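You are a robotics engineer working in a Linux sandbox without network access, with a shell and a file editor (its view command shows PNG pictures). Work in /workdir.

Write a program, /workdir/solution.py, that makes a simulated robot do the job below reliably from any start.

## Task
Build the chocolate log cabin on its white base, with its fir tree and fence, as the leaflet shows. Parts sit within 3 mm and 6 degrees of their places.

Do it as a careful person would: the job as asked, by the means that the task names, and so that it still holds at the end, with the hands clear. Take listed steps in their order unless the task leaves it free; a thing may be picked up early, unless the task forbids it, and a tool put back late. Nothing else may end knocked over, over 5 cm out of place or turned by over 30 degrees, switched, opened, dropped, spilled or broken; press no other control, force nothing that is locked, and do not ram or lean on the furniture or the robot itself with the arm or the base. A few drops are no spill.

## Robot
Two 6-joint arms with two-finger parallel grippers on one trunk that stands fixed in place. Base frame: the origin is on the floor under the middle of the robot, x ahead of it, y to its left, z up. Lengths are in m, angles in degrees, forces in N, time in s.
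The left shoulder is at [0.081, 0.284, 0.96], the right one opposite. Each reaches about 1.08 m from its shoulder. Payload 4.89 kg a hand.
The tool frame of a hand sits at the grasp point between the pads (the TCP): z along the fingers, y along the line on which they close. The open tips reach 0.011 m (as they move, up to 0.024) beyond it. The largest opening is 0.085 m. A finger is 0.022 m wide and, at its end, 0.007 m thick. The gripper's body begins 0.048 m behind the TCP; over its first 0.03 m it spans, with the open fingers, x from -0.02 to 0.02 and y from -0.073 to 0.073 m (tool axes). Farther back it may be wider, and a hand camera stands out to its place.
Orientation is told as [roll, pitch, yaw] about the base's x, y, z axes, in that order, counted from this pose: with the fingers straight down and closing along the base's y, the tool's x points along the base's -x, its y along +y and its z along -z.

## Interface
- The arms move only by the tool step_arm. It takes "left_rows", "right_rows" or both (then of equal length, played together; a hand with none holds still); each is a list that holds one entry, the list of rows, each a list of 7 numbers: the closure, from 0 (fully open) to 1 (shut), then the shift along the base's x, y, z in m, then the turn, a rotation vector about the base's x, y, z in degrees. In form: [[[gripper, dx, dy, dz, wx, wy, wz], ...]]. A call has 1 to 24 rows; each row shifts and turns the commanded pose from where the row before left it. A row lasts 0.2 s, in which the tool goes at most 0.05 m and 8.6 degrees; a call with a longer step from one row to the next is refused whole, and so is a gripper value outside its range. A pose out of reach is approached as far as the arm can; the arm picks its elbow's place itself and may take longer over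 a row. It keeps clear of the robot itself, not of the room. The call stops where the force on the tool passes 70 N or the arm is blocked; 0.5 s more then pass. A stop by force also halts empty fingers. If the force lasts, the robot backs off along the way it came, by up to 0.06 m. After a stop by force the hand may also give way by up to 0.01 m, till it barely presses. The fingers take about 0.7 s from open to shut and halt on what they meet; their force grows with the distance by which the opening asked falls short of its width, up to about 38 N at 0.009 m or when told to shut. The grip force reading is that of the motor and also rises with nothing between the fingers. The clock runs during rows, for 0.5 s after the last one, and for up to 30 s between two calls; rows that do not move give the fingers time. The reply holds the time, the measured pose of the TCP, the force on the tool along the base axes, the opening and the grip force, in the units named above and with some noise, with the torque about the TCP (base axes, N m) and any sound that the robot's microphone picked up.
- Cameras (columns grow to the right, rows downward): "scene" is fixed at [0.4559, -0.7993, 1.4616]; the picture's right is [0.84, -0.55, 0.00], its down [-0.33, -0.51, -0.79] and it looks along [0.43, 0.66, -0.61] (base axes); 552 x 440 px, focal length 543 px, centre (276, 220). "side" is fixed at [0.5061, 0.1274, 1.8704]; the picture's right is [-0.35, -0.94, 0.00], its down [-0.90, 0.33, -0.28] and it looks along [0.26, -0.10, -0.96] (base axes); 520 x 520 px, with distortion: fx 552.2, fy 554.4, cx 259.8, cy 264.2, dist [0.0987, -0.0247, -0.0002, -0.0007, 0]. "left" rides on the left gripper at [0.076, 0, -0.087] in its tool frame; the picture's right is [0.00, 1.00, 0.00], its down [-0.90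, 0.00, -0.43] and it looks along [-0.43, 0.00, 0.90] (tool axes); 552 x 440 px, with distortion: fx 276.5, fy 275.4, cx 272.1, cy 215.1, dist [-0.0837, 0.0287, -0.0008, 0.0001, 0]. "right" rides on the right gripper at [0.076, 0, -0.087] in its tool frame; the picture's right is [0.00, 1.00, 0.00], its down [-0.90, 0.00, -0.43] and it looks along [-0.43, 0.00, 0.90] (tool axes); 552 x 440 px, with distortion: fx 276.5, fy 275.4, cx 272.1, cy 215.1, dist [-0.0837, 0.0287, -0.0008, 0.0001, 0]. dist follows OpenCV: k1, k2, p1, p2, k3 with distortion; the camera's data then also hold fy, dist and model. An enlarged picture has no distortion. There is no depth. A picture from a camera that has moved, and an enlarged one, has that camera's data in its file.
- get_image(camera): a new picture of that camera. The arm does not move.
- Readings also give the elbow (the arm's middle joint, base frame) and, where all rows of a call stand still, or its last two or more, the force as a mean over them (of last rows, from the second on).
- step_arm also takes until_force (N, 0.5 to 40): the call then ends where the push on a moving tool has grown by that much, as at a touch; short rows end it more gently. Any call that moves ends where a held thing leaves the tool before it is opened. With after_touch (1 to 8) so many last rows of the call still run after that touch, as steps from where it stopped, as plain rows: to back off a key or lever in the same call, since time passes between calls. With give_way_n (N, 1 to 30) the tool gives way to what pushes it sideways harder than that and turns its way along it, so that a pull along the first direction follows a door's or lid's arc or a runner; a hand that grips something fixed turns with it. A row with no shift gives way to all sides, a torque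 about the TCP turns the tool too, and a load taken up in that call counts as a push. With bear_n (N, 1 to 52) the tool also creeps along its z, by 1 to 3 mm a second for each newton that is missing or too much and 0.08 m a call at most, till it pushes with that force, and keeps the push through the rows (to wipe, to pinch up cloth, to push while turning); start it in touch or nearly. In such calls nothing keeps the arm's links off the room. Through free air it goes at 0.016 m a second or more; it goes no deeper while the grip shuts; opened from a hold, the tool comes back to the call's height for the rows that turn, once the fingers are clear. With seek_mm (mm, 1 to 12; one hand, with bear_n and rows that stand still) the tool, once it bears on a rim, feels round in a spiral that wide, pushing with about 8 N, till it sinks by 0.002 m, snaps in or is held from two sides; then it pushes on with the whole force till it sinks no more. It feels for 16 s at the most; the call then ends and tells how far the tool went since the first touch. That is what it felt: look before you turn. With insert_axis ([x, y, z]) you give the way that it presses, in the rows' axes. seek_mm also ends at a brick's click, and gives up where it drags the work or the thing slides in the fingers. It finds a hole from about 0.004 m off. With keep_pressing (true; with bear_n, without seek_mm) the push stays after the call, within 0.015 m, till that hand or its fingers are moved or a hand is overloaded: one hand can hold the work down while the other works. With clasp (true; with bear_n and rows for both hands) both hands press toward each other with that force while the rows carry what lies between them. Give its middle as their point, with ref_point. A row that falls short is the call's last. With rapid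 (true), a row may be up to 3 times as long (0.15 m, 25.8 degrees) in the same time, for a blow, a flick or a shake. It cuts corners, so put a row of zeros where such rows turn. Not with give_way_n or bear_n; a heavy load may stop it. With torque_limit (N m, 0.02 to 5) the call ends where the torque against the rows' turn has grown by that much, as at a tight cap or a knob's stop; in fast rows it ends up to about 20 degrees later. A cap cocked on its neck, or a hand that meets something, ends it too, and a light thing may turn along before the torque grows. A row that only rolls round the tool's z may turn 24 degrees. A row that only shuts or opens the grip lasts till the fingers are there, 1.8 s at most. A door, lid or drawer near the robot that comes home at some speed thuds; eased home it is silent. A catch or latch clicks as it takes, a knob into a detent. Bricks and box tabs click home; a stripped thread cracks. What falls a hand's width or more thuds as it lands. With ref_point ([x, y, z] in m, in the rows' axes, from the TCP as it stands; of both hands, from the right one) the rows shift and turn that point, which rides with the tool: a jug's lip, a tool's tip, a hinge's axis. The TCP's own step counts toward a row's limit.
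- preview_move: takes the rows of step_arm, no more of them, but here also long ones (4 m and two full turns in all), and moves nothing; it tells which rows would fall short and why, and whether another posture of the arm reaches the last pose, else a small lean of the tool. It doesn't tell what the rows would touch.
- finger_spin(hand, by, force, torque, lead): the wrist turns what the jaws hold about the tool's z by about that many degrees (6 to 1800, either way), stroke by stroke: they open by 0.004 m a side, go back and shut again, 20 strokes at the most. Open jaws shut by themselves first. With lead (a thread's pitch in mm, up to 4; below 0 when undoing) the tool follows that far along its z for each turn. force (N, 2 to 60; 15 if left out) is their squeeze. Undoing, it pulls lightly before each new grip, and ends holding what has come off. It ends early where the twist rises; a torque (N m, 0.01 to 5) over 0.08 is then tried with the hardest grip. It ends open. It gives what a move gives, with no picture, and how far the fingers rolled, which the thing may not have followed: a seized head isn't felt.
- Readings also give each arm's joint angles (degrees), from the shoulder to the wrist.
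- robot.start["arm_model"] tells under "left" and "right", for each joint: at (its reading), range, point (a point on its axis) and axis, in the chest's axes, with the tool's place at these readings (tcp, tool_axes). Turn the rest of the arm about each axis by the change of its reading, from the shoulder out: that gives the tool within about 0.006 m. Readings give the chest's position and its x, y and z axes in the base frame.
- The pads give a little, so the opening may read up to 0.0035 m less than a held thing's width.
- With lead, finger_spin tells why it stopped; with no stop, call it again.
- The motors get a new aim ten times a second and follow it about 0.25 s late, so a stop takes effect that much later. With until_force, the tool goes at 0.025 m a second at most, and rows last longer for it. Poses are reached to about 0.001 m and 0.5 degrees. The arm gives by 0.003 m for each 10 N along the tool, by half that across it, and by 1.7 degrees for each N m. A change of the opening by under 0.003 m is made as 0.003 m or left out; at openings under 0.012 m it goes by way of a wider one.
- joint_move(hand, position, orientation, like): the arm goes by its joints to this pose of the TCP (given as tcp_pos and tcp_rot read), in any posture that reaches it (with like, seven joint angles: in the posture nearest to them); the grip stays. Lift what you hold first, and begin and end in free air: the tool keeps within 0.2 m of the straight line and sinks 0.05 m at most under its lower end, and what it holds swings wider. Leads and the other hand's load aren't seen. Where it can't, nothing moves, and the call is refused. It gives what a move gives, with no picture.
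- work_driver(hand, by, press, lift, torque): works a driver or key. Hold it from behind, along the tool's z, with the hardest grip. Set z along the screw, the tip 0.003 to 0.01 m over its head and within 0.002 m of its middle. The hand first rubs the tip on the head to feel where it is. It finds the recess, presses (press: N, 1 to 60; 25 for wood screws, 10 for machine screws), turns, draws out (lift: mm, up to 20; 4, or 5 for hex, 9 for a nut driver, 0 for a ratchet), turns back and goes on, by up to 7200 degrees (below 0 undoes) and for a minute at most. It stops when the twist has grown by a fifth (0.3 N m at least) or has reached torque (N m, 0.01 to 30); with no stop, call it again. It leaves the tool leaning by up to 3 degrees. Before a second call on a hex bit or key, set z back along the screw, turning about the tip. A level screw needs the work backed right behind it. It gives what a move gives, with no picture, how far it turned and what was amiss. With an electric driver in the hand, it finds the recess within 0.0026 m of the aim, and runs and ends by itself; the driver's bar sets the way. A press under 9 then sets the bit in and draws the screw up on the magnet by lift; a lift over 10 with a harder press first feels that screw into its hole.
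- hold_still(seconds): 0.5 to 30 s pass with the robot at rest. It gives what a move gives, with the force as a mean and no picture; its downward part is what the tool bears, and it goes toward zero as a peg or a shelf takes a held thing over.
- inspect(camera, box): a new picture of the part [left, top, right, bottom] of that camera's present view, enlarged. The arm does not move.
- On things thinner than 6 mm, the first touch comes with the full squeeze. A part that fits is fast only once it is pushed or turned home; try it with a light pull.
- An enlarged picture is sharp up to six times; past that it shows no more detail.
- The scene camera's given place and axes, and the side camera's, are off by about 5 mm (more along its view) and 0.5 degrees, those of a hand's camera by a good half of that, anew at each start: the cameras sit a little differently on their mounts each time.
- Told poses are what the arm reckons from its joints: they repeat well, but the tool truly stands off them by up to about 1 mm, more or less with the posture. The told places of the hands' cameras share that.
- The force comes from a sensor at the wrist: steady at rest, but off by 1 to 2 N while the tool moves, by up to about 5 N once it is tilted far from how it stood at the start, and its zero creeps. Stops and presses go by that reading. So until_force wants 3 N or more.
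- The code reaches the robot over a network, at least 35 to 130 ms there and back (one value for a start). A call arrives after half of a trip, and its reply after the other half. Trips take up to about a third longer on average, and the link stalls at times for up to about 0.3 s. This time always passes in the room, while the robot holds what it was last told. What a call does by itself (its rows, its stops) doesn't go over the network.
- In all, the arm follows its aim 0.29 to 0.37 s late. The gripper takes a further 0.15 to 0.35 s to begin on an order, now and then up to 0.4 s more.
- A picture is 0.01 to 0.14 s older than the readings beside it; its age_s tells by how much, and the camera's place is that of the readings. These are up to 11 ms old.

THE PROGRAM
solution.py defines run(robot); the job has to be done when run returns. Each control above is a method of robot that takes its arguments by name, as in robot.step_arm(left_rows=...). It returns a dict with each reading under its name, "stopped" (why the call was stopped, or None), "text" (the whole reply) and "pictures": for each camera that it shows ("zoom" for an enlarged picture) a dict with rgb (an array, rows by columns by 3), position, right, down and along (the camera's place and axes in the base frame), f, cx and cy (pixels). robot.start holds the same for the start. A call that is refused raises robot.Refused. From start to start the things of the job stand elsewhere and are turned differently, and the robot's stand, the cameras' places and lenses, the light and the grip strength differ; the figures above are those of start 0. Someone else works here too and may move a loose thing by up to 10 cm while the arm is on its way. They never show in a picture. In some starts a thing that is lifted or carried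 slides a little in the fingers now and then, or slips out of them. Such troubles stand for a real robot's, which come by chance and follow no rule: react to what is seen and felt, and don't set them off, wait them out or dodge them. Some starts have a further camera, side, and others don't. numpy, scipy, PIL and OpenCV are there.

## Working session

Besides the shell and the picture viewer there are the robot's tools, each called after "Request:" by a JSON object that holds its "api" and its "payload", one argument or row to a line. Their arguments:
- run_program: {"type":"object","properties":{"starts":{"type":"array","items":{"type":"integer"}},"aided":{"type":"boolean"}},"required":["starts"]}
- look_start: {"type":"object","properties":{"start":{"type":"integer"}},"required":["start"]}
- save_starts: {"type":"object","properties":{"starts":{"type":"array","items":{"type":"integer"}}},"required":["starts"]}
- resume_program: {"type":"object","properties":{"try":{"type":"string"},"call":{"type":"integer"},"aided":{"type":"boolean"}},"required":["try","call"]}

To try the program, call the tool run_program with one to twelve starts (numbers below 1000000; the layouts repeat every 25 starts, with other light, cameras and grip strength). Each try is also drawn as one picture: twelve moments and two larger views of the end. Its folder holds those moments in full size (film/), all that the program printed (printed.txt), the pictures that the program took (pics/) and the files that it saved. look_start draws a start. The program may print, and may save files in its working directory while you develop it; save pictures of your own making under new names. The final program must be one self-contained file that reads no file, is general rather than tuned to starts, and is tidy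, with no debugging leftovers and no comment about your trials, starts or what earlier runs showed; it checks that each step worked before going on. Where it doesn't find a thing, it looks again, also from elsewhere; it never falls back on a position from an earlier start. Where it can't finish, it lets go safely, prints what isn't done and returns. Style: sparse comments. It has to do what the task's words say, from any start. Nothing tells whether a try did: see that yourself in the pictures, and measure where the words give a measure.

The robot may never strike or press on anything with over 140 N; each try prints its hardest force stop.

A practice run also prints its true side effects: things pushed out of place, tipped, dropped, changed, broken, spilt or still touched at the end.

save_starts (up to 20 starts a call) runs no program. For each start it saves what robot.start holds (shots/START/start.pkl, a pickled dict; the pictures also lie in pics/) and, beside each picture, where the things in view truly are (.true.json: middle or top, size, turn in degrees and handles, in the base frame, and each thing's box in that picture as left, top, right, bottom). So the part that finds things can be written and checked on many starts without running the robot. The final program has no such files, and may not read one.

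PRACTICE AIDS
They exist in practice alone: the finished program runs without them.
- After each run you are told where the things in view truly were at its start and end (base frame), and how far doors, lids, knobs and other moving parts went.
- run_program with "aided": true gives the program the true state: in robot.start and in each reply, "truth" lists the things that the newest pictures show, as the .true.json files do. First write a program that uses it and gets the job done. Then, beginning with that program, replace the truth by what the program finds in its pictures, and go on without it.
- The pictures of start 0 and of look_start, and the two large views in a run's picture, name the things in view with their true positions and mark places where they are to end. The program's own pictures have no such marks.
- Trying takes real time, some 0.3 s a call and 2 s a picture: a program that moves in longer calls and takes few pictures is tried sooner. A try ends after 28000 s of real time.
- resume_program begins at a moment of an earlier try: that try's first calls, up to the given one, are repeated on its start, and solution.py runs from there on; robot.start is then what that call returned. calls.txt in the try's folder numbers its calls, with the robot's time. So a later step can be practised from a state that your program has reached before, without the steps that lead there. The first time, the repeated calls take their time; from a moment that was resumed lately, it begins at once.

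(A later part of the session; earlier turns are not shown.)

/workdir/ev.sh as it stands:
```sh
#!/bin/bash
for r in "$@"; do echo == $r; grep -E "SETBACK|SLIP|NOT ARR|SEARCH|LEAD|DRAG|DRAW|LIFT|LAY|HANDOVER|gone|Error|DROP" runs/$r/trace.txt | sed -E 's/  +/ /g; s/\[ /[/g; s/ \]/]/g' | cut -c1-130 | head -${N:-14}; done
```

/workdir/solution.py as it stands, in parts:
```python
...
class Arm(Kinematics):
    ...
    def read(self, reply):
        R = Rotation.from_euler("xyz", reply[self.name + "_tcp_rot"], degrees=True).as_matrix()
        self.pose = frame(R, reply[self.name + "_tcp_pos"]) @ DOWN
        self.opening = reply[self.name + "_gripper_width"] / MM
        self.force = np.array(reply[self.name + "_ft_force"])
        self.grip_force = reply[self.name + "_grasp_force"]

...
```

View /workdir/tmp/a.png

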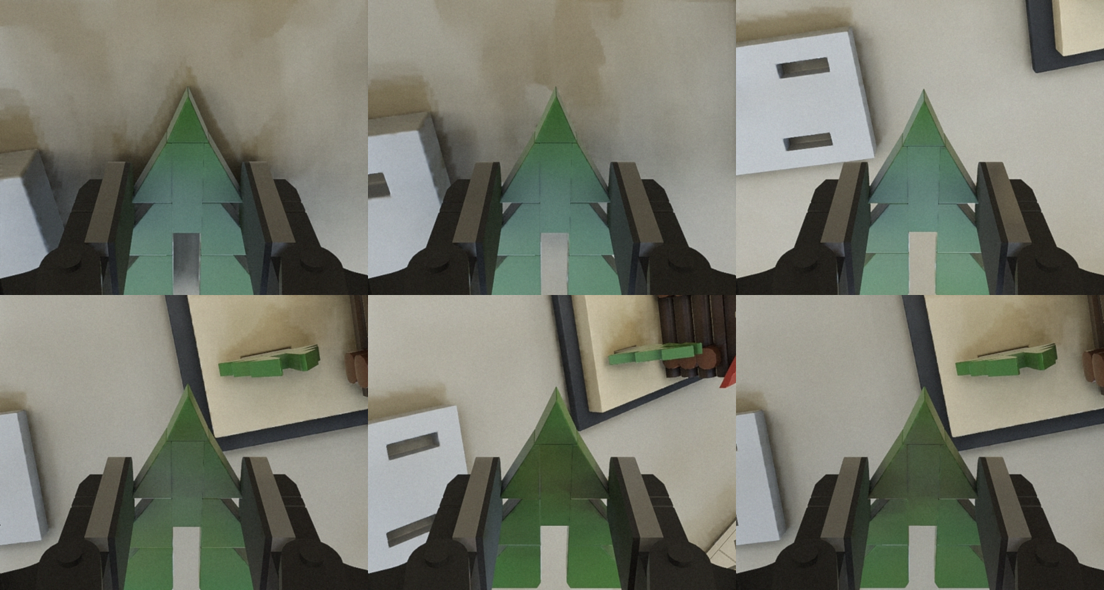

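Request:
{"api": "run_program", "payload": {
  "starts": [74,153,181,212],
  "aided": true
}}

```text
start 74: the program ran to its end; ended at 1063 s after 680 calls; force stops 0; side effects: none; picture: runs/033_start74/film.png
truly, at the start (base frame, m): showpiece base middle [0.753, 0.004, 0.76], turned -84.0 degrees; long chocolate log middle [0.641, 0.233, 0.749], turned -96.0 degrees; long chocolate log middle [0.693, 0.257, 0.749], turned -101.0 degrees; short chocolate log middle [0.921, 0.439, 0.749], turned 171.0 degrees; short chocolate log middle [0.728, 0.396, 0.749], turned -102.0 degrees; long chocolate log middle [0.762, 0.252, 0.749], turned -79.0 degrees; long chocolate log middle [0.981, 0.123, 0.749], turned 106.0 degrees; short chocolate log middle [0.775, 0.397, 0.749], turned -89.0 degrees; short chocolate log middle [0.832, 0.342, 0.749], turned -115.0 degrees; long chocolate log middle [0.803, 0.546, 0.749], turned 10.0 degrees; long chocolate log middle [0.904, 0.002, 0.749], turned 96.0 degrees; chocolate gable middle [0.893, 0.305, 0.763], turned -96.0 degrees; chocolate gable middle [1.043, 0.4, 0.763], turned -164.0 degrees; chocolate roof middle [0.722, -0.28, 0.772], turned 82.0 degrees; chocolate chimney middle [0.987, -0.169, 0.753], turned 6.0 degrees; chocolate door piece middle [0.835, -0.263, 0.773], turned -88.0 degrees
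truly, at the end (base frame, m): showpiece base middle [0.753, 0.004, 0.76], turned -84.0 degrees; long chocolate log middle [0.733, 0.034, 0.797], turned 96.0 degrees; long chocolate log middle [0.798, 0.041, 0.797], turned -84.0 degrees; short chocolate log middle [0.77, -0.007, 0.806], turned -174.0 degrees; short chocolate log middle [0.77, -0.007, 0.788], turned -174.0 degrees; long chocolate log middle [0.797, 0.041, 0.779], turned 96.0 degrees; long chocolate log middle [0.797, 0.042, 0.815], turned 96.0 degrees; short chocolate log middle [0.761, 0.083, 0.788], turned -174.0 degrees; short chocolate log middle [0.76, 0.082, 0.806], turned -174.0 degrees; long chocolate log middle [0.734, 0.035, 0.779], turned -84.0 degrees; long chocolate log middle [0.734, 0.034, 0.815], turned 96.0 degrees; chocolate gable middle [0.76, 0.082, 0.838], turned -174.0 degrees; chocolate gable middle [0.77, -0.007, 0.838], turned -174.0 degrees; chocolate roof middle [0.765, 0.038, 0.857], turned -84.0 degrees; chocolate chimney middle [0.769, 0.002, 0.891], turned 7.0 degrees; chocolate door piece middle [0.719, 0.032, 0.786], turned 97.0 degrees

start 153: the program ran to its end; ended at 829 s after 499 calls; force stops 0; side effects: none; picture: runs/033_start153/film.png
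truly, at the start (base frame, m): showpiece base middle [0.837, -0.054, 0.76], turned -103.0 degrees; long chocolate log middle [0.685, 0.235, 0.749], turned -86.0 degrees; long chocolate log middle [0.95, 0.433, 0.749], turned -169.0 degrees; short chocolate log middle [0.72, 0.441, 0.749], turned -77.0 degrees; short chocolate log middle [0.63, 0.329, 0.749], turned 80.0 degrees; long chocolate log middle [1.003, 0.04, 0.749], turned 99.0 degrees; long chocolate log middle [0.826, 0.193, 0.749], turned -86.0 degrees; short chocolate log middle [0.766, 0.314, 0.749], turned -115.0 degrees; short chocolate log middle [0.833, 0.371, 0.749], turned -79.0 degrees; long chocolate log middle [0.67, 0.035, 0.749], turned 107.0 degrees; long chocolate log middle [0.935, 0.212, 0.749], turned 30.0 degrees; chocolate gable middle [0.891, 0.337, 0.763], turned -95.0 degrees; chocolate gable middle [0.983, 0.369, 0.763], turned -12.0 degrees; chocolate roof middle [0.716, -0.329, 0.772], turned 77.0 degrees; chocolate chimney middle [1.037, -0.267, 0.753], turned -137.0 degrees; chocolate door piece middle [0.902, -0.286, 0.773], turned -108.0 degrees
truly, at the end (base frame, m): showpiece base middle [0.837, -0.054, 0.76], turned -103.0 degrees; long chocolate log middle [0.891, -0.034, 0.779], turned -103.0 degrees; long chocolate log middle [0.891, -0.033, 0.797], turned 77.0 degrees; short chocolate log middle [0.849, -0.07, 0.788], turned 168.0 degrees; short chocolate log middle [0.849, -0.071, 0.806], turned -13.0 degrees; long chocolate log middle [0.89, -0.035, 0.815], turned -103.0 degrees; long chocolate log middle [0.828, -0.02, 0.797], turned -103.0 degrees; short chocolate log middle [0.87, 0.018, 0.788], turned 167.0 degrees; short chocolate log middle [0.869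, 0.017, 0.806], turned -13.0 degrees; long chocolate log middle [0.828, -0.02, 0.779], turned 77.0 degrees; long chocolate log middle [0.828, -0.02, 0.815], turned -103.0 degrees; chocolate gable middle [0.869, 0.017, 0.838], turned 167.0 degrees; chocolate gable middle [0.849, -0.071, 0.838], turned -13.0 degrees; chocolate roof middle [0.859, -0.026, 0.857], turned -103.0 degrees; chocolate chimney middle [0.852, -0.062, 0.892], turned 167.0 degrees; chocolate door piece middle [0.814, -0.016, 0.786], turned -103.0 degrees

start 181: the program ran to its end; ended at 772 s after 476 calls; force stops 0; side effects: none; picture: runs/033_start181/film.png
truly, at the start (base frame, m): showpiece base middle [0.825, -0.074, 0.76], turned -88.0 degrees; long chocolate log middle [0.645, 0.159, 0.749], turned 73.0 degrees; long chocolate log middle [0.662, -0.128, 0.749], turned -105.0 degrees; short chocolate log middle [0.767, 0.339, 0.749], turned 87.0 degrees; short chocolate log middle [0.694, 0.297, 0.749], turned -89.0 degrees; long chocolate log middle [0.974, 0.107, 0.749], turned -111.0 degrees; long chocolate log middle [0.856, 0.187, 0.749], turned 151.0 degrees; short chocolate log middle [0.916, 0.261, 0.749], turned 179.0 degrees; short chocolate log middle [0.85, 0.374, 0.749], turned -120.0 degrees; long chocolate log middle [0.764, 0.089, 0.749], turned -1.0 degrees; long chocolate log middle [1.069, 0.229, 0.749], turned -2.0 degrees; chocolate gable middle [0.95, 0.422, 0.763], turned 25.0 degrees; chocolate gable middle [0.741, 0.184, 0.763], turned 79.0 degrees; chocolate roof middle [0.736, -0.367, 0.772], turned 125.0 degrees; chocolate chimney middle [0.868, -0.534, 0.753], turned -7.0 degrees; chocolate door piece middle [0.903, -0.266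, 0.773], turned -102.0 degrees
truly, at the end (base frame, m): showpiece base middle [0.825, -0.074, 0.76], turned -88.0 degrees; long chocolate log middle [0.808, -0.043, 0.779], turned 91.0 degrees; long chocolate log middle [0.872, -0.04, 0.779], turned 91.0 degrees; short chocolate log middle [0.839, 0.004, 0.788], turned 2.0 degrees; short chocolate log middle [0.841, -0.086, 0.806], turned -179.0 degrees; long chocolate log middle [0.871, -0.041, 0.815], turned -88.0 degrees; long chocolate log middle [0.872, -0.04, 0.797], turned 92.0 degrees; short chocolate log middle [0.838, 0.004, 0.806], turned -179.0 degrees; short chocolate log middle [0.841, -0.086, 0.788], turned -179.0 degrees; long chocolate log middle [0.808, -0.042, 0.797], turned 92.0 degrees; long chocolate log middle [0.807, -0.042, 0.815], turned -88.0 degrees; chocolate gable middle [0.841, -0.086, 0.838], turned 2.0 degrees; chocolate gable middle [0.838, 0.003, 0.838], turned 2.0 degrees; chocolate roof middle [0.84, -0.042, 0.857], turned -88.0 degrees; chocolate chimney middle [0.841, -0.078, 0.891], turned -89.0 degrees; chocolate door piece middle [0.793, -0.043, 0.786], turned -87.0 degrees

start 212: the program ran to its end; ended at 865 s after 542 calls; force stops 0; side effects: none; picture: runs/033_start212/film.png
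truly, at the start (base frame, m): showpiece base middle [0.732, -0.067, 0.76], turned -93.0 degrees; long chocolate log middle [0.676, 0.156, 0.749], turned 99.0 degrees; long chocolate log middle [0.725, 0.195, 0.749], turned -88.0 degrees; short chocolate log middle [0.653, 0.344, 0.749], turned 115.0 degrees; short chocolate log middle [0.736, 0.341, 0.749], turned -82.0 degrees; long chocolate log middle [0.919, 0.004, 0.749], turned 145.0 degrees; long chocolate log middle [0.817, 0.201, 0.749], turned -73.0 degrees; short chocolate log middle [0.78, 0.404, 0.749], turned 92.0 degrees; short chocolate log middle [0.831, 0.356, 0.749], turned -90.0 degrees; long chocolate log middle [0.881, 0.195, 0.749], turned -88.0 degrees; long chocolate log middle [1.009, 0.211, 0.749], turned -18.0 degrees; chocolate gable middle [0.918, 0.42, 0.763], turned -57.0 degrees; chocolate gable middle [1.062, 0.314, 0.763], turned 64.0 degrees; chocolate roof middle [0.772, -0.384, 0.772], turned 171.0 degrees; chocolate chimney middle [0.678, -0.509, 0.753], turned -179.0 degrees; chocolate door piece middle [0.889, -0.284, 0.773], turned -76.0 degrees
truly, at the end (base frame, m): showpiece base middle [0.732, -0.067, 0.76], turned -93.0 degrees; long chocolate log middle [0.782, -0.037, 0.797], turned -93.0 degrees; long chocolate log middle [0.718, -0.034, 0.779], turned -93.0 degrees; short chocolate log middle [0.747, -0.081, 0.788], turned 177.0 degrees; short chocolate log middle [0.753, 0.009, 0.806], turned -3.0 degrees; long chocolate log middle [0.718, -0.034, 0.815], turned 87.0 degrees; long chocolate log middle [0.718, -0.033, 0.797], turned -93.0 degrees; short chocolate log middle [0.747, -0.081, 0.806], turned -3.0 degrees; short chocolate log middle [0.752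, 0.009, 0.788], turned -3.0 degrees; long chocolate log middle [0.781, -0.038, 0.779], turned -93.0 degrees; long chocolate log middle [0.782, -0.038, 0.815], turned -93.0 degrees; chocolate gable middle [0.752, 0.009, 0.838], turned 177.0 degrees; chocolate gable middle [0.748, -0.081, 0.838], turned -3.0 degrees; chocolate roof middle [0.75, -0.036, 0.857], turned -93.0 degrees; chocolate chimney middle [0.749, -0.072, 0.891], turned 177.0 degrees; chocolate door piece middle [0.703, -0.034, 0.786], turned -93.0 degrees
```

```bash
cd /workdir && ./ev.sh 033_start74 033_start153 033_start181 033_start212 | cut -c1-200; for r in 033_start74 033_start153 033_start181 033_start212; do echo -n "$r: "; grep -E "MOVE| shut " runs/$r/trace.txt | awk '/MOVE/{n=$5 substr($6,1,1)} / shut /{printf "%s:%s/%s ", substr(n,1,3), $5, $6}' | grep -o "doo.*"; done; OMP_NUM_THREADS=1 python chk2.py 033_start74:753,4,-84 033_start153:837,-54,-103 033_start181:825,-74,-88 033_start212:732,-67,-93
```

```text
== 033_start74
[262 392s p83] SLIPPED [921.63 94.98 854.37] 0.0 31.4
[262 392s p83] SETBACK [921.63 94.98 854.37]
[301 478s p95] HANDOVER [-0.02 -0.46 -0.05 0.2 0.14 -0.02] -0.2 [-0.8 -0.6 0.6]
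[388 612s p116] SLIPPED [830.59 -241.51 937.84] 0.0 31.6
[388 612s p116] SETBACK [830.59 -241.51 937.84]
[486 769s p144] SETBACK [834.31 -262.02 742.77]
== 033_start153
[108 196s p40] SETBACK [765.49 314.4 748.43]
== 033_start181
== 033_start212
[284 437s p89] SLIPPED [805.98 87.18 888.25] 0.0 22.8
[284 437s p89] SETBACK [805.98 87.18 888.25]
[405 638s p123] SLIPPED [771.17 -384.1 796.65] 0.0 21.1
[405 638s p123] SETBACK [771.17 -384.1 796.65]
033_start74: doo:-0.4/20.7 doo:0.15/38.3 doo:0.15/38.8 doo:-0.4/20.6 roo:-0.5/24.8 chi:-0.6/37.4 low:0.15/38.9 upp:0.15/38.4 fen:0.4/37.7 
033_start153: doo:-0.4/12.9 roo:-0.1/18.7 chi:-0.3/27.2 low:0.25/27.7 upp:0.25/27.6 fen:0.2/26.6 
033_start181: doo:0.0/12.4 roo:-0.4/23.4 chi:-0.2/21.8 low:0.15/35.6 upp:0.15/36.1 fen:0.3/34.5 
033_start212: doo:-0.4/16.3 roo:0.0/22.5 roo:-0.3/20.7 chi:-0.2/19.5 low:0.15/27.6 upp:0.15/27.7 fen:0.4/27.0 
033_start74 base 0.53 | roof 0.3mm 0.2d (0.56) | lower 0.6mm 1.7d (0.42) | upper 0.7mm 0.2d (0.47) | fence 0.7mm 0.6d (0.49)
033_start153 base 0.57 | roof 0.8mm 0.4d (0.57) | lower 0.6mm 0.5d (0.46) | upper 0.5mm 0.3d (0.47) | fence 0.5mm 0.1d (0.47)
033_start181 base 0.62 | roof 0.4mm 0.3d (0.58) | lower 0.5mm 0.7d (0.51) | upper 0.6mm 0.2d (0.52) | fence 0.5mm 0.2d (0.54)
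033_start212 base 0.64 | roof 0.6mm 0.4d (0.63) | lower 0.5mm 0.2d (0.50) | upper 0.8mm 0.2d (0.47) | fence 0.5mm 0.6d (0.55)
```

View /workdir/tmp/a.png

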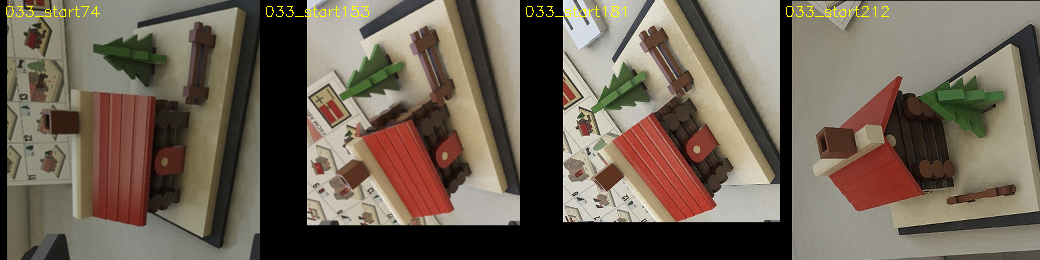

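```bash
cd /workdir && ./final.sh && awk 'length>120' solution.py | wc -l; wc -l solution.py; grep -nE "trace|open\(|pickle|truth|print\(" solution.py; python -m pyflakes solution.py 2>&1 | head; cat src/a_geom.py | head -40; grep -v '^\s*trace(' src/e_scene.py
```

```text
0
2197 solution.py
1566:def into_the_open(scene, arms, part, rest):
1626:            or into_the_open(scene, arms, part, lying))
2084:            move = into_the_open(scene, self.arms, blockers[0], blockers[0].kind.rests[0])
2193:        print(f"Not finished: {reason}.")
2194:        print("Not in place:", ", ".join(f"{count} x {name}" for name, count in left.items()))
python3.13: No module named pyflakes
"""Builds the chocolate log cabin with its fir tree and fence."""
import collections
import contextlib
import dataclasses
import functools
import itertools

import cv2
import numpy as np
from scipy import ndimage
from scipy.optimize import least_squares
from scipy.spatial import ConvexHull
from scipy.spatial.transform import Rotation

MM = 1e-3
DEG = np.pi / 180
HANDS = ("left", "right")
UP = np.array([0.0, 0.0, 1.0])
UNITS = np.repeat([MM, DEG], 3)
TABLE = 0.74


# ---------------------------------------------------------------- poses (4 x 4)

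def shift(x=0.0, y=0.0, z=0.0):
    T = np.eye(4)
    T[:3, 3] = x, y, z
    return T


def turn(axis, degrees):
    i, j = {"x": (1, 2), "y": (2, 0), "z": (0, 1)}[axis]
    c, s = np.cos(degrees * DEG), np.sin(degrees * DEG)
    T = np.eye(4)
    T[i, i], T[i, j], T[j, i], T[j, j] = c, -s, s, c
    return T


def frame(R, p):
    T = np.eye(4)
# ---------------------------------------------------------------- what is on the table

WORK_AREA = (0.52, -0.85), (1.25, 0.8)
TOLERANCE = 3 * MM, 6


@dataclasses.dataclass(eq=False)
class Thing:
    kind: Shape
    pose: np.ndarray
    doubtful: bool = False

    def __iter__(self):
        return iter((self.kind, self.pose))

    @property
    def middle(self):
        return apply(self.pose, self.kind.middle)

    @property
    def bottom(self):
        return apply(self.pose, self.kind.corners)[:, 2].min()

    @property
    def upright(self):
        return max((self.pose @ S)[2, 2] for S in self.kind.symmetries) > 0.985

    def bounds(self, margin):
        return apply(self.pose, box(*zip(self.kind.low - margin, self.kind.high + margin)))

    def clearance(self, others, limit):
        """The distance to the nearest of the others, up to a limit; negative if one overlaps."""
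        middle = self.middle
        for other in others:
            if limit > -4 * MM and np.linalg.norm(other.middle - middle) < self.kind.radius + other.kind.radius + limit:
                between = inv(other.pose) @ self.pose
                limit = other.kind.nearest(apply(between, self.kind.outline), limit)
                limit = self.kind.nearest(apply(inv(between), other.kind.outline), limit)
        return limit


def dots(x, y, z):
    return np.array(box(x, y, [z]), float) * MM


def dotted_rim(x, y, z):
    return np.vstack([dots(np.linspace(-x, x, 12), (-y, y), z), dots((-x, x), np.linspace(-y, y, 8), z)])


def fixture_probes(shape, racked):
    """Points of the base, the rack with these kinds or the leaflet that look dark, and points that look light."""
    if shape is BASE:
        sills = dots((13, -77), (16, -28, -14, 2, 30, 46, 60), 32)
        return (np.vstack([sills, dotted_rim(124, 84, 6)]),
                np.vstack([dotted_rim(106, 68, SLAB), dotted_rim(140, 100, 0)]))
    if shape is RACK:
        return (np.vstack([apply(IN_RACK[kind], kind.dark_points[::3]) for kind in racked]),
                np.vstack([surroundings(apply(IN_RACK[kind], kind.corners))[::2] for kind in racked]))
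    drawings = dots((35, 50, 123, 138), (-162, -180, -144, -81, 0, 81, 162), 2)
    paper = [dots((-40, -15, 10, 90), np.linspace(-200, 200, 10), 2), dots((45, 133), np.linspace(-283, 283, 8), 2)]
    return apply(turn("y", -60), drawings), apply(turn("y", -60), np.vstack(paper))


class Scene:
    def __init__(self):
        self.table = TABLE
        self.fixtures, self.loose, self.built, self.hunches = {}, [], {}, []
        self.ground = np.zeros((0, 2))
        self.letdowns = 0

    @property
    def convincing(self):
        """The merit from which a part counts as seen; it sinks as looks come to nothing, as they do in poor light."""
        return 0.5 - 0.03 * min(self.letdowns, 4)

    @property
    def base(self):
        return self.fixtures[BASE]

    def place(self, step):
        return self.base.pose @ STEPS[step][1]

    def steps_left(self):
        return [step for step in range(len(STEPS)) if step not in self.built]

    def things(self, *but):
        return [t for t in (*reversed(self.built.values()), *self.loose, *self.fixtures.values()) if t not in but]

    def dark_things(self, *but):
        return [Thing(TRIM, t.pose) if t.kind is BASE else t for t in self.things(*but) if t.kind is not RACK]

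    def missing(self):
        kit = collections.Counter(kind for kind, _ in STEPS)
        return kit - collections.Counter(t.kind for t in self.things())

    def note_ground(self):
        """Whatever lies between things that stand on the table is table, too."""
        corners = np.vstack([self.ground] + [apply(T, kind.corners)[:, :2] for kind, T in self.things()])
        self.ground = corners[ConvexHull(corners).vertices]

    def elbow_room(self, arm):
        """How far out to its side an arm may swing: no further than it needs for the things seen there."""
        return (ELBOW_ROOM - arm.side * self.ground[:, 1]).max(initial=arm.leeway)

    def inland(self, points):
        borders = ConvexHull(self.ground).equations
        return -(points[:, :2] @ borders[:, :2].T + borders[:, 2]).max(1)

    def find_fixture(self, shape, views):
        racked = [STEPS[step][0] for step in self.steps_left() if STEPS[step][0] in IN_RACK] or IN_RACK
        darkness, (dark, light) = Darkness(views, WORK_AREA, self.table), fixture_probes(shape, racked)
        level = shift(z=self.table)
        anywhere = np.minimum(darkness.blobs(self.table + dark[0, 2]), 1)
        matches = darkness.matches(apply(level, dark), apply(level, light), anywhere, 3, 4)
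        guesses = [guess for T in matches for guess in scattered(T @ level, 10)]
        if guesses:
            fit = best_fit(views, shape, guesses, LYING, 8 * MM)
            if fit.score > (0.15 if shape is LEAFLET else 0.25):
                self.put_fixture(shape, fit.pose)

    def put_fixture(self, shape, T):
        fixture = self.fixtures.setdefault(shape, Thing(shape, T))
        fixture.pose = shift(*T[:3, 3]) @ turn("z", heading(T[:, 0]))
        for step, part in self.built.items():
            part.pose = self.place(step)

    def refit_fixture(self, fixture, views, slack=(1.5, 1.5, 0.4, 0.05, 0.05, 0.5), reach=3 * MM):
        fit = Fit(views, *fixture, slack, reach, self.things(fixture))
        found = fit.score > (0.4 if fixture.kind is BASE else 0.3)
        if found:
            self.put_fixture(fixture.kind, fit.pose)
        return found

    def judge(self, views, kind, guess, slack=LYING, reach=6 * MM, but=None):
        """How well the views bear out a part near a guess (0 to 1), and the part as fitted."""
        others, middle = self.things(but), apply(guess, kind.middle)
        others = [t for t in others if np.linalg.norm(t.middle - middle) < t.kind.radius + 0.15]
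        worth = [v.shows(apply(guess, kind.dark_points), others).mean() ** 3 * v.scale(middle) for v in views]
        views = [views[k] for k in np.argsort(worth)[::-1][:3] if worth[k] > 0.3 * max(worth)]

        def appraise(T):
            fit = Fit(views, kind, T, slack, reach, others)
            if fit.count < 25:
                return 0.0, T
            alone = [(v, Fit([v], kind, fit.pose, ONE_VIEW, 2.4 * MM, others)) for v in views]
            marks = [(f.score, weakest_match(v, kind, f.pose, others), contrast(v, kind, f.pose, self.dark_things(but)))
                     for v, f in alone]
            return np.average(marks, 0, [f.count + 1 for _, f in alone]) @ [0.18, 0.54, 0.36], fit.pose

        first = merit, pose = appraise(guess)
        further = [appraise(pose @ shift(x)) for x in (-reach, reach) if merit > 0.3]
        merit, pose = max([first, *further], key=lambda entry: entry[0] - 3 * gap(entry[1], guess)[0])
        return merit, Thing(kind, pose, kind is ROOF)

    def sits(self, views, step, part):
        """Whether a part is at the place of a step; None where the views can't tell."""
        others, place = self.things(part), self.place(step)
        views = [view for view in views if view.shows(apply(place, part.kind.dark_points), others).mean() > 0.4]
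        if not views:
            return None
        near, far = (Fit(views, part.kind, place, slack, reach, others)
                     for slack, reach in ((np.divide(SEATED, 4), 2 * MM), (SEATED, 5 * MM)))
        filled = np.mean([filling(view, part.kind, near.pose) for view in views])
        seen = far if far.score > near.score + 0.06 else near
        miss = max(np.divide(part.kind.miss(seen.pose, place), TOLERANCE))
        if near.score < 0.21 or near.score + filled < 0.85 or miss > 1.1:
            return False
        return near.score > 0.25 and near.score + filled > 0.97 and miss < 0.9 or None

    def find_parts(self, views, area=WORK_AREA, fallen=()):
        """Adds those of the missing parts that the views show; the `fallen` kinds may lie any way."""
        self.accept([self.judge(views, *guess) for guess in self.racked()], 0.62)
        count, found = len(self.loose), []
        while self.missing():
            found = [self.judge(views, *guess) for guess in self.guesses(views, area, fallen)]
            if not any(self.accept(found, least) for least in (0.62, 0.54)):
                found += [self.judge(views, *guess) for guess in self.second_guesses(found)]
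                if not any(self.accept(found, least) for least in (0.54, 0.4)):
                    break
        self.hunches = [part for merit, part in sorted(found, key=lambda entry: -entry[0]) if merit > 0.3]
        for part in self.loose[count:]:
            part.doubtful |= part.kind in fallen
            if self.judge(views, *part, but=part)[0] < self.convincing:
                self.loose.remove(part)
                self.hunches.insert(0, part)

    def racked(self):
        rack = self.fixtures.get(RACK)
        return [(kind, rack.pose @ T) for kind, T in IN_RACK.items() if rack and self.missing()[kind]]

    def guesses(self, views, area, fallen):
        yield from self.racked()
        darkness = Darkness(views, area, self.table, self.dark_things())
        blobs = darkness.blobs(self.table + 7 * MM)
        for kind in self.missing():
            for rest in kind.rests if kind in fallen else kind.rests[:1]:
                rest = raised(rest, self.table)
                dark, around = apply(rest, kind.dark_points), surroundings(apply(rest, kind.corners))
                for T in darkness.matches(dark, around, blobs, 6, 2, kind.period(rest)):
                    if Thing(kind, T @ rest).clearance(self.things(), MM) > -4 * MM:
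                        yield kind, T @ rest, LYING
        lost = [kind for kind in self.missing() if kind in fallen]
        if lost and area is not WORK_AREA:
            tinted = Darkness(views, area, self.table, self.dark_things(), tinted=True)
            field = tinted.evidence(self.things())
            for kind, seeds in itertools.product(lost, tinted.clumps(field, 3)):
                unlike = []
                for T in tinted.tumbled(field, seeds, kind.dark_points, 120):
                    if len(unlike) < 14 and all(np.dot(kind.miss(T, other), (3 / MM, 1)) > 25 for other in unlike):
                        unlike.append(T)
                        yield kind, T, TUMBLED

    def second_guesses(self, found):
        """For each missing kind, poses in the wider surroundings of its nearest misses."""
        found = [part for merit, part in sorted(found, key=lambda entry: -entry[0]) if merit > 0.1 and part.upright]
        for kind in self.missing():
            for part in [part for part in found if part.kind is kind][:2]:
                for x, y, yaw in itertools.product(range(-24, 25, 12), (-6, 6), (-6, 6)):
                    yield kind, part.pose @ at(x, y, 0, yaw), LYING, 8 * MM

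    def leads(self, views, spot):
        """Spots among the things that are dark for no known reason, the likeliest for a part lost at a spot first."""
        leads = [part.middle[:2] for part in self.hunches[:2]]
        for tinted, least in (True, 0.75), (False, 0.5):
            darkness = Darkness(views, WORK_AREA, self.table, self.dark_things(), tinted)
            labels, count = ndimage.label(np.minimum(darkness.layer(2), darkness.layer(4)) > least)
            patches = [darkness.low[:2] + np.argwhere(labels == n + 1) * darkness.cell for n in range(count)]
            patches = [patch for patch in patches if len(patch) > 8 and self.inland(patch).max() > -0.15]
            patches.sort(key=lambda patch: np.linalg.norm(patch.mean(0) - spot[:2]) + 4 / len(patch))
            leads += [patch.mean(0) for patch in patches]
        return leads

    def accept(self, found, least):
        count = len(self.loose)
        for merit, thing in sorted(found, key=lambda entry: 0.02 * (lean(entry[1].pose) > 10) - entry[0]):
            if merit > least and self.missing()[thing.kind] and thing.clearance(self.dark_things(), MM) > -2.5 * MM:
                self.loose.append(thing)
        return self.loose[count:]

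    def revise(self, views, area, fallen):
        """Brings what the views show up to date."""
        def showing(thing):
            return [view for view in views if view.shows(apply(thing.pose, thing.kind.corners)).mean() > 0.85]

        for fixture in filter(showing, self.fixtures.values()):
            if fixture.kind is not LEAFLET and not self.refit_fixture(fixture, views, LYING, 6 * MM):
                self.find_fixture(fixture.kind, views)
        for part in list(filter(showing, self.loose)):
            if (part.middle[:2] != np.clip(part.middle[:2], *area)).any():
                continue
            merit, seen = self.judge(views, *part, but=part)
            if merit > self.convincing:
                part.pose = seen.pose
            elif merit < 0.3 or part.kind.miss(seen.pose, part.pose)[0] > 3 * MM:
                self.loose.remove(part)
        for step in self.steps_left()[:1]:
            part = Thing(STEPS[step][0], self.place(step))
            if self.missing()[part.kind] and len(showing(part)) > 2 and self.sits(showing(part), step, part):
                self.built[step] = part
        if RACK not in self.fixtures:
            self.find_fixture(RACK, views)
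        self.find_parts(views, area, fallen)
        for step, part in sorted(self.built.items(), reverse=True):
            if area is WORK_AREA or self.missing():
                break
            if not self.pinned(step) and len(showing(part)) > 2 and self.sits(showing(part), step, part) is False:
                fallen.add(self.built.pop(step).kind)
                self.accept([self.judge(views, *part, TUMBLED)], 0.5)
                self.find_parts(views, area, fallen)
        self.note_ground()

    def pinned(self, step):
        """Whether a later part lies on the part of this step."""
        kind, T = self.built[step]
        later = [part for other, part in self.built.items() if other > step]
        return kind is not ROOF and Thing(kind, raised(T, 4 * MM)).clearance(later, MM) < -MM

    def room(self, arm, T, opening, limit, but=None, also=()):
        """The distance of the hand and its forearm from the table and the things on it, up to a limit."""
        hand, others = Thing(gripper_shape(round(opening))[0], T), [*also, *self.things(but), arm.keep_out]
        limit = hand.clearance(others, min(limit, apply(T, hand.kind.corners)[:, 2].min() - self.table + 3 * MM))
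        if limit > 0:
            links = arm.joints(arm.posture(T))[1]
            limit = min(limit, links[:, 2].min() - self.table - LINK_RADIUS,
                        self.elbow_room(arm) + (arm.side * links[:, 1]).min() - LINK_RADIUS)
            for kind, pose in others:
                limit = kind.nearest(apply(inv(pose), links), limit + LINK_RADIUS) - LINK_RADIUS
        return limit

    def roomy(self, arm, T, also=()):
        return arm.spare_reach(T) > 0.01 and self.room(arm, T, FULL_OPENING, 0.03, also=also) > 0.025

    def route(self, arm, goal, also, margin, sag=0.0):
        """A way to the goal that passes just high enough over everything, even if the load slides down by `sag`."""
        def clear(T):
            loads = [Thing(arm.load.kind, raised(T @ arm.load.pose, -down)) for down in {0, sag} if arm.load]
            return (all(t.clearance(self.things(), min(margin, t.bottom - self.table)) > 0.9 * margin for t in loads)
                    and self.room(arm, T, arm.opening, margin, also=also) > 0.9 * margin)

        for level in min(arm.aim[2, 3], goal[2, 3]) + np.arange(0, 0.26, 0.02):
            up, down = (arm.column(T, max(level - T[2, 3], 0)) for T in (arm.aim, goal))
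            across = arm.between(up[-1], down[-1])
            if all(map(clear, up[-1:] + across)):
                return up[1:] + up[1:][-1:] + across + down[1:][-1:] + down[-2::-1]
        return None

    def viewpoints(self, arm, point, distance, count):
        """Up to `count` unlike poses in which the hand's camera looks down on a point."""
        toward = shift(*point) @ turn("z", heading(point - arm.shoulder))
        poses = [arm.facing(toward @ turn("y", -tilt) @ turn("x", aside) @ turn("z", yaw), distance)
                 for tilt in (0, 15, 30, 45) for aside in (0, -20, 20) for yaw in (0, -40, 40, -80, 80, -120, 120)]
        poses = [T for T in poses if T[2, 3] > self.table + 0.11 and self.roomy(arm, T)]
        chosen = poses[:1]
        while len(chosen) < min(count, len(poses)):
            chosen.append(max(poses, key=lambda T: min(np.dot(gap(T, C), (400, 1)) for C in chosen)))
        return sorted(chosen, key=lambda T: arm.posture(T)[5] * -np.sign(arm.posture(arm.aim)[5]))
```

```bash
cd /workdir && grep -v '^\s*trace(' src/c_vision.py; python - <<'E'
import ast,re
s=open('/workdir/solution.py').read(); t=ast.parse(s)
names=[n.name for n in ast.walk(t) if isinstance(n,(ast.FunctionDef,ast.ClassDef))]
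names+=[x.id for n in t.body if isinstance(n,ast.Assign) for tg in n.targets for x in ast.walk(tg) if isinstance(x,ast.Name)]
names+=[a.asname or a.name for n in t.body if isinstance(n,(ast.Import,ast.ImportFrom)) for a in n.names]
print('unused:',[n for n in set(names) if len(re.findall(r'\b'+re.escape(n)+r'\b',s))<2])
for f in ast.walk(t):
    if isinstance(f,ast.FunctionDef):
        st={x.id for x in ast.walk(f) if isinstance(x,ast.Name) and isinstance(x.ctx,ast.Store)}|{a.arg for a in f.args.args}
        ld={x.id for x in ast.walk(f) if isinstance(x,ast.Name) and isinstance(x.ctx,ast.Load)}
        u=st-ld-{'_','self'}
        if u: print(f.name,u)
E
```

```text
# ---------------------------------------------------------------- pictures

LYING, SEATED, TUMBLED = (6, 6, 0.7, 0.3, 0.3, 6), (2, 2, 1.5, 2, 2, 2), (6, 6, 6, 10, 10, 10)
ONE_VIEW = 1.5, 1.5, 1, 0.3, 0.3, 0.5


class View:
    """A picture without distortion and the pose of the camera that took it."""

    def __init__(self, picture, mount=np.eye(4), blockers=()):
        self.rgb = np.asarray(picture["rgb"], np.uint8)
        self.smooth = cv2.GaussianBlur(self.rgb.astype(np.float32), (0, 0), 0.8)
        self.told = camera_pose(picture)
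        self.pose = self.told @ mount
        self.focal = np.array([picture["f"], picture.get("fy", picture["f"])])
        self.centre = np.array([picture["cx"], picture["cy"]]) - 0.5
        self.size = np.array(self.rgb.shape[1::-1])
        self.blockers = list(blockers)

    @property
    def eye(self):
        return self.pose[:3, 3]

    def project(self, points):
        q = apply(inv(self.pose), points)
        return q[..., :2] / np.maximum(q[..., 2:], 1e-3) * self.focal + self.centre

    def on_level(self, pixels, z):
        xy = (np.asarray(pixels, float) - self.centre) / self.focal
        rays = np.concatenate([xy, np.ones_like(xy[..., :1])], -1) @ self.pose[:3, :3].T
        return self.eye + rays * (z - self.eye[2]) / np.minimum(rays[..., 2:], -1e-3)

    def shows(self, points, others=(), margin=3):
        pixels = self.project(points)
        seen = ((pixels > margin) & (pixels < self.size - 1 - margin)).all(1)
        for grow, things in ((0.8 * MM, self.blockers), (-0.3 * MM, others)):
            for shape, T in things:
                if seen.any():
                    back = inv(T)
                    seen[seen] = ~shape.hides(apply(back, self.eye), apply(back, points[seen]), grow)
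        return seen

    def colours(self, pixels):
        flat = pixels.reshape(len(pixels), -1, 2).astype(np.float32)
        found = cv2.remap(self.smooth, flat[..., 0], flat[..., 1], cv2.INTER_LINEAR,
                          borderMode=cv2.BORDER_REPLICATE)
        return found.reshape(*pixels.shape[:-1], 3)

    def silhouette(self, shape, T):
        mask = np.zeros(self.rgb.shape[:2], np.uint8)
        for solid in shape.solids:
            pixels = np.clip(self.project(apply(T, solid)), -4000, 4000)
            cv2.fillConvexPoly(mask, cv2.convexHull((pixels * 8).round().astype(np.int32)), 1, shift=3)
        return mask

    def scale(self, point):
        return self.focal[0] / max(apply(inv(self.pose), point)[2], 0.05)

    def free(self, others=()):
        """The pixels that neither the hand nor one of the other things covers."""
        covered = np.zeros(self.rgb.shape[:2], np.uint8)
        for shape, T in [*self.blockers, *others]:
            covered |= self.silhouette(shape, T)
        return cv2.dilate(covered, np.ones((7, 7))) == 0

    def relative(self):
        """The colours as shares of those of the ground nearby."""
        small = cv2.medianBlur(cv2.resize(self.rgb, None, fx=0.25, fy=0.25, interpolation=cv2.INTER_AREA), 5)
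        n = int(0.14 * self.scale(self.on_level(self.size / 2, TABLE + 0.05)) / 4) | 1
        ground = cv2.morphologyEx(small, cv2.MORPH_CLOSE, np.ones((n, n)))
        return (self.smooth + 1) / (cv2.resize(ground, tuple(self.size)) + np.float32(1))

    def gloom(self):
        """Below 0 for the table's own colour, up to 1 in deep shadow, mostly more for chocolate of any colour."""
        least, most = self.relative.min(2), self.relative.max(2)
        return (0.62 - least + 0.5 * (1 - least / most)) / 0.25

    def tint(self):
        """Near 0 for the ground, lit or shaded, and up to 1 for what is redder or greener."""
        red, green, blue = np.moveaxis(self.relative, 2, 0)
        return np.clip(0.2 + 18 * abs(0.65 * red + 0.35 * blue - green) / (red + green), 0, 1)

    def darkness(self, tinted=False):
        """From 0 to 1; with `tinted`, shadows and what is neither reddish nor greenish count for less."""
        if not tinted:
            return np.clip(self.gloom, 0, 1)
        red, green, _ = np.moveaxis(self.relative, 2, 0)
        return np.clip(self.gloom / 1.7, 0, 1) * np.clip(0.4 + 6 * abs(red - green) / (red + green), 0, 1)


def camera_pose(picture):
    axes = np.column_stack([picture[k] for k in ("right", "down", "along")])
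    return frame(Rotation.from_matrix(axes).as_matrix(), picture["position"])


class Edges:
    """The steps of colour found in a view across the visible edges of a shape; one of size `faint` counts half."""

    def __init__(self, view, shape, T, reach, others=(), faint=8):
        self.view = view
        seen = ~shape.hides(apply(inv(T), view.eye), shape.points)
        seen[seen] = view.shows(apply(T, shape.points[seen]), others)
        points, along = shape.points[seen], shape.along[seen]
        pixels = view.project(apply(T, points))
        scale = view.focal[0] / apply(inv(view.pose) @ T, points)[:, 2]
        tangent = view.project(apply(T, points + MM * along)) - pixels
        keep = np.linalg.norm(tangent, axis=1) > 0.2 * MM * scale
        self.points, self.pixels, self.scale = points[keep], pixels[keep], scale[keep]
        self.count = len(self.points)
        if not self.count:
            return
        tangent = unit(tangent[keep])
        self.normal = tangent[:, ::-1] * [1, -1]
        n = int(np.clip(reach * np.median(self.scale), 3, 70)) + 2
        offsets = np.arange(-n, n + 1)
        line = self.pixels[:, None] + offsets[:, None] * self.normal[:, None]
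        profile = np.mean([view.colours(line + k * tangent[:, None]) for k in (-1.5, 0, 1.5)], axis=0)
        slope = np.linalg.norm(profile[:, 2:] - profile[:, :-2], axis=2)
        before, peak, after = slope[:, :-2], slope[:, 1:-1], slope[:, 2:]
        wide = cv2.blur(slope, (9, 1))[:, 1:-1]
        strength = np.where((peak > before) & (peak >= after), np.maximum(peak - 0.7 * wide - 1.0, 0), 0)
        place = offsets[2:-2] + 0.5 * (after - before) / np.maximum(2 * peak - before - after, 1e-3)
        best = np.argsort(-strength, axis=1)[:, :5]
        self.place = np.take_along_axis(place, best, 1)
        strength = np.take_along_axis(strength, best, 1)
        self.strength = strength / (strength + faint)

    def match(self, T, blur):
        """Per sample: the way to its edge in pixels, the trust in that, and the tolerance used."""
        moved = ((self.view.project(apply(T, self.points)) - self.pixels) * self.normal).sum(1)
        miss = self.place - moved[:, None]
        sigma = np.maximum(blur * self.scale, 0.7)
        like = self.strength * np.exp(-0.5 * np.minimum((miss / sigma[:, None]) ** 2, 60))
        share = like ** 2 / ((like ** 2).sum(1, keepdims=True) + 1e-12)
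        return (share * miss).sum(1), like.max(1), sigma

    def jacobian(self, T):
        to_camera = inv(self.view.pose) @ T
        q = apply(to_camera, self.points)
        n = self.normal * self.view.focal / q[:, 2:]
        g = np.column_stack([n, -(n * q[:, :2]).sum(1) / q[:, 2]]) @ to_camera[:3, :3]
        return np.hstack([g, np.cross(self.points, g)])


class Fit:
    """The pose near a guess at which the edges of a shape lie on those of the views.

    `slack` holds the expected errors of the guess (3 in mm, 3 in degrees), in level axes or those of `about`.
    """

    def __init__(self, views, shape, guess, slack, reach=4 * MM, others=(), start=None, about=None):
        seen_from = inv(shift(*guess[:3, 3]) if about is None else about) @ guess
        R, p = seen_from[:3, :3], seen_from[:3, 3]
        root = np.block([[R, np.cross(p, R.T).T], [0 * R, R]]) / (np.array(slack) * UNITS)[:, None]
        prior = root.T @ root
        self.pose = guess if start is None else start
        self.score, self.count, self.info = 0.0, 0, prior
        while True:
            found = [e for e in (Edges(v, shape, self.pose, reach, others) for v in views) if e.count]
            if not found:
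                return
            for blur in reach * np.array([0.5, 0.5, 0.35, 0.25, 0.18]):
                info, pull = prior.copy(), -prior @ twist(inv(guess) @ self.pose)
                for edges in found:
                    miss, trust, sigma = edges.match(self.pose, blur)
                    J = edges.jacobian(self.pose)
                    weighted = J.T * (0.3 * trust / sigma ** 2)
                    info += weighted @ J
                    pull += weighted @ miss
                self.pose = self.pose @ motion(np.linalg.solve(info, pull))
            if reach < 0.7 * MM:
                break
            reach /= 2
        trust = np.concatenate([e.match(self.pose, 0.25 * MM)[1] for e in found])
        self.score, self.count, self.info = trust.mean(), len(trust), info


def best_fit(views, shape, guesses, *limits, **options):
    fits = (Fit(views, shape, T, *limits, **options) for T in guesses)
    return max(fits, key=lambda fit: fit.score * fit.count ** 0.3)


def edge_match(view, shape, T, way):
    """How well the view bears out those edges of a shape that tell its place along a way (in its own axes)."""
    edges = Edges(view, shape, T, 2 * MM)
    if not edges.count:
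        return 0.0
    weights = (edges.jacobian(T)[:, :3] @ way / edges.scale) ** 2
    return edges.match(T, 0.5 * MM)[1] @ weights / (weights.sum() + 0.3)


def weakest_match(view, shape, T, others):
    """How well the view bears out, if only faintly, a shape's edges of the direction that it bears out least."""
    edges = Edges(view, shape, T, 2 * MM, others, faint=2)
    if not edges.count:
        return 0.0
    weights = np.cos(np.arctan2(*edges.normal.T) - np.arange(0, 180, 15)[:, None] * DEG) ** 4
    return min(weights @ edges.match(T, 0.25 * MM)[1] / (weights.sum(1) + 0.5))


def by_its_peg(views, T):
    """The roof's pose, turned so that its peg is at the end where the views show it."""
    poses = [Fit([view], ROOF, T, ONE_VIEW, 2.4 * MM).pose for view in views]
    return T @ max((turn("z", 0), turn("z", 180)),
                   key=lambda S: sum(edge_match(view, ROOF_PEG, P @ S, (1, 0, 0)) for view, P in zip(views, poses)))


def scattered(T, step):
    return [T @ at(x, y) for x in (0, -step, step) for y in (0, -step, step)]


class Darkness:
    """A grid over the table that tells how dark each spot looks in the views."""

    def __init__(self, views, area, table, known=(), tinted=False, cell=3 * MM):
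        self.low, self.cell = np.r_[area[0], table], cell
        self.size = tuple(np.ceil(np.subtract(area[1], area[0]) / cell).astype(int))
        self.sources = [(v, np.dstack([v.darkness(tinted), np.ones_like(v.gloom)]) * v.free(known)[..., None])
                        for v in views]
        self.layers = {}

    def tally(self, k):
        """For each spot of a layer, the sum of its darkness over the views and the number of views that show it."""
        total = np.zeros((*self.size, 2), np.float32)
        for view, source in self.sources:
            P = (inv(view.pose) @ shift(*self.low + [0, 0, k * self.cell]))[:3]
            K = np.vstack([np.column_stack([np.diag(view.focal), view.centre]), UP])
            H = K @ np.column_stack([P[:, 1] * self.cell, P[:, 0] * self.cell, P[:, 3]])
            total += cv2.warpPerspective(source, H, total.shape[1::-1], flags=cv2.WARP_INVERSE_MAP | 1)
        return total[..., 0], total[..., 1]

    def layer(self, k):
        if k not in self.layers:
            dark, shown = self.tally(k)
            self.layers[k] = dark / np.maximum(shown, 0.5)
        return self.layers[k]

    def blobs(self, z):
        """Numbers the dark patches at a height, each with its surroundings; 0 is bare."""
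        dark = ndimage.binary_opening(self.layer(round((z - self.low[2]) / self.cell)) > 0.55, np.ones((2, 2)))
        away, nearest = ndimage.distance_transform_edt(~dark, return_indices=True)
        return np.where(away * self.cell < 0.012, ndimage.label(dark)[0][tuple(nearest)], 0)

    def mean(self, points, cells):
        """The mean darkness of the points, shifted over the table to each of the cells."""
        levels = np.round((points[:, 2] - self.low[2]) / self.cell).astype(int)
        steps = np.round(points / self.cell).astype(int) @ [self.size[1], 1, 0]
        return np.mean([self.layer(k).take(cells + step, mode="clip") for k, step in zip(levels, steps)], axis=0)

    def matches(self, dark, light, regions, step, count=1, period=360):
        """For each region, the shifts and turns on the table that best put `dark` and `light` points on such spots."""
        cells = np.flatnonzero(regions)
        yaws = np.arange(0, period, step)
        turns = [turn("z", yaw) @ shift(*-dark[0, :2]) for yaw in yaws]
        inside = np.array([self.mean(apply(T, dark), cells) for T in turns])
        scores = inside - 0.6 * np.array([self.mean(apply(T, light), cells) for T in turns])
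        for region in range(1, regions.max() + 1):
            here = np.flatnonzero(regions.flat[cells] == region)
            left = scores[:, here]
            for _ in range(count):
                n, k = np.unravel_index(left.argmax(), left.shape)
                if inside[n, here[k]] > 0.6 and left[n, k] > 0.3:
                    yield shift(*self.low[:2] + np.multiply(divmod(cells[here[k]], self.size[1]), self.cell)) @ turns[n]
                left[abs(wrap(yaws - yaws[n], period)) < 35] = -1

    def evidence(self, solids, height=0.17):
        """For each spot above the table: 1 if it is dark for no known reason, below 0 if it is light or taken."""
        dark, shown = np.moveaxis([self.tally(k) for k in range(round(height / self.cell))], 0, -1)
        field = 0.4 + 0.6 * shown / np.maximum(shown, 3) - 2.6 * (shown - dark) / len(self.sources)
        cells = np.argwhere(field > -0.5)
        for shape, T in solids:
            local = apply(inv(T), self.low + cells * self.cell)
            taken = ((local > shape.low) & (local < shape.high)).all(1)
            taken[taken] = shape.distance(local[taken]) < 0
            field[tuple(cells[taken].T)] = -2
        return field

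    @staticmethod
    def clumps(field, count):
        """The cells of the largest clumps of evidence."""
        labels = ndimage.label(ndimage.uniform_filter(field, 2) > 0.62, np.ones((3, 3, 3)))[0]
        sizes = np.bincount(labels.ravel())[1:]
        return [np.argwhere(labels == n + 1) for n in np.argsort(-sizes)[:count] if sizes[n] >= 10]

    def tumbled(self, field, seeds, points, count):
        """Poses near the seeds, turned any way, in which the points lie on the evidence and cover much of it."""
        rng, sides = np.random.default_rng(0), 1 / np.ptp(points, axis=0)
        sights = unit(np.array([view.eye for view, _ in self.sources]) - self.low - seeds.mean(0) * self.cell)

        def score(R, p):
            cells = R @ ((points - points.mean(0)) / self.cell).T + p[..., None]
            support = ndimage.map_coordinates(field, cells.transpose(1, 0, 2), order=1, cval=-2).mean(1)
            cover = (abs(sights @ R) @ unit(sides)).mean(1)
            return support + 0.6 * (cover - 1)

        R, p = Rotation.random(12000, 0).as_matrix(), rng.choice(seeds, 12000).astype(float)
        scores = score(R, p)
        for keep, step in (600, 1), (250, 0.5), (count, 0.2):
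            R, p, scores = (column[np.argsort(-scores)[:keep]] for column in (R, p, scores))
            for _ in range(40):
                Q = Rotation.from_rotvec(rng.normal(0, 0.15 * step, p.shape)).as_matrix() @ R
                q = p + rng.normal(0, step, p.shape)
                tried = score(Q, q)
                better = tried > scores
                R[better], p[better], scores[better] = Q[better], q[better], tried[better]
        return [frame(R[n], self.low + p[n] * self.cell) @ shift(*-points.mean(0))
                for n in np.argsort(-scores) if scores[n] > max(0.1, scores.max() - 0.15)]


def surroundings(corners):
    """Points on the ground just around something."""
    ways = np.array([turn("z", yaw)[:3, 0] for yaw in range(10, 360, 20)])
    points = corners[(ways @ corners.T).argmax(1)] + 7 * MM * ways
    points[:, 2] = corners[:, 2].min()
    return np.vstack([share * points + (1 - share) * np.roll(points, 1, axis=0) for share in (0.25, 0.75)])


def filling(view, shape, T):
    """How dark the view is inside the shape's outline."""
    return np.clip(np.r_[view.gloom[(view.silhouette(shape, T) > 0) & view.free()], 0], 0, 1).mean()


def contrast(view, shape, T, others):
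    """How much the view looks like chocolate inside the shape's outline, less how much of that goes on outside it."""
    inside, scale = view.silhouette(shape, T), view.scale(T[:3, 3])
    gloom, tint = (np.r_[layer[(inside > 0) & view.free()], 0] for layer in (view.gloom, view.tint))
    away, around = cv2.distanceTransform(1 - inside, cv2.DIST_L2, 3) / scale / MM, view.free(others)
    alike = np.clip(2.5 * view.gloom / max(np.median(gloom), 1.5) - 0.7, 0, 1) * view.tint * around
    worst = cv2.blur(alike * (abs(away - 8) < 2), (round(16 * MM * scale),) * 2).max()
    return np.mean(np.clip(gloom + 0.5, 0, 1) * tint) - np.r_[alike[(abs(away - 4) < 2) & around], 0].mean() - worst


unused: ['__iter__', 'run']
```

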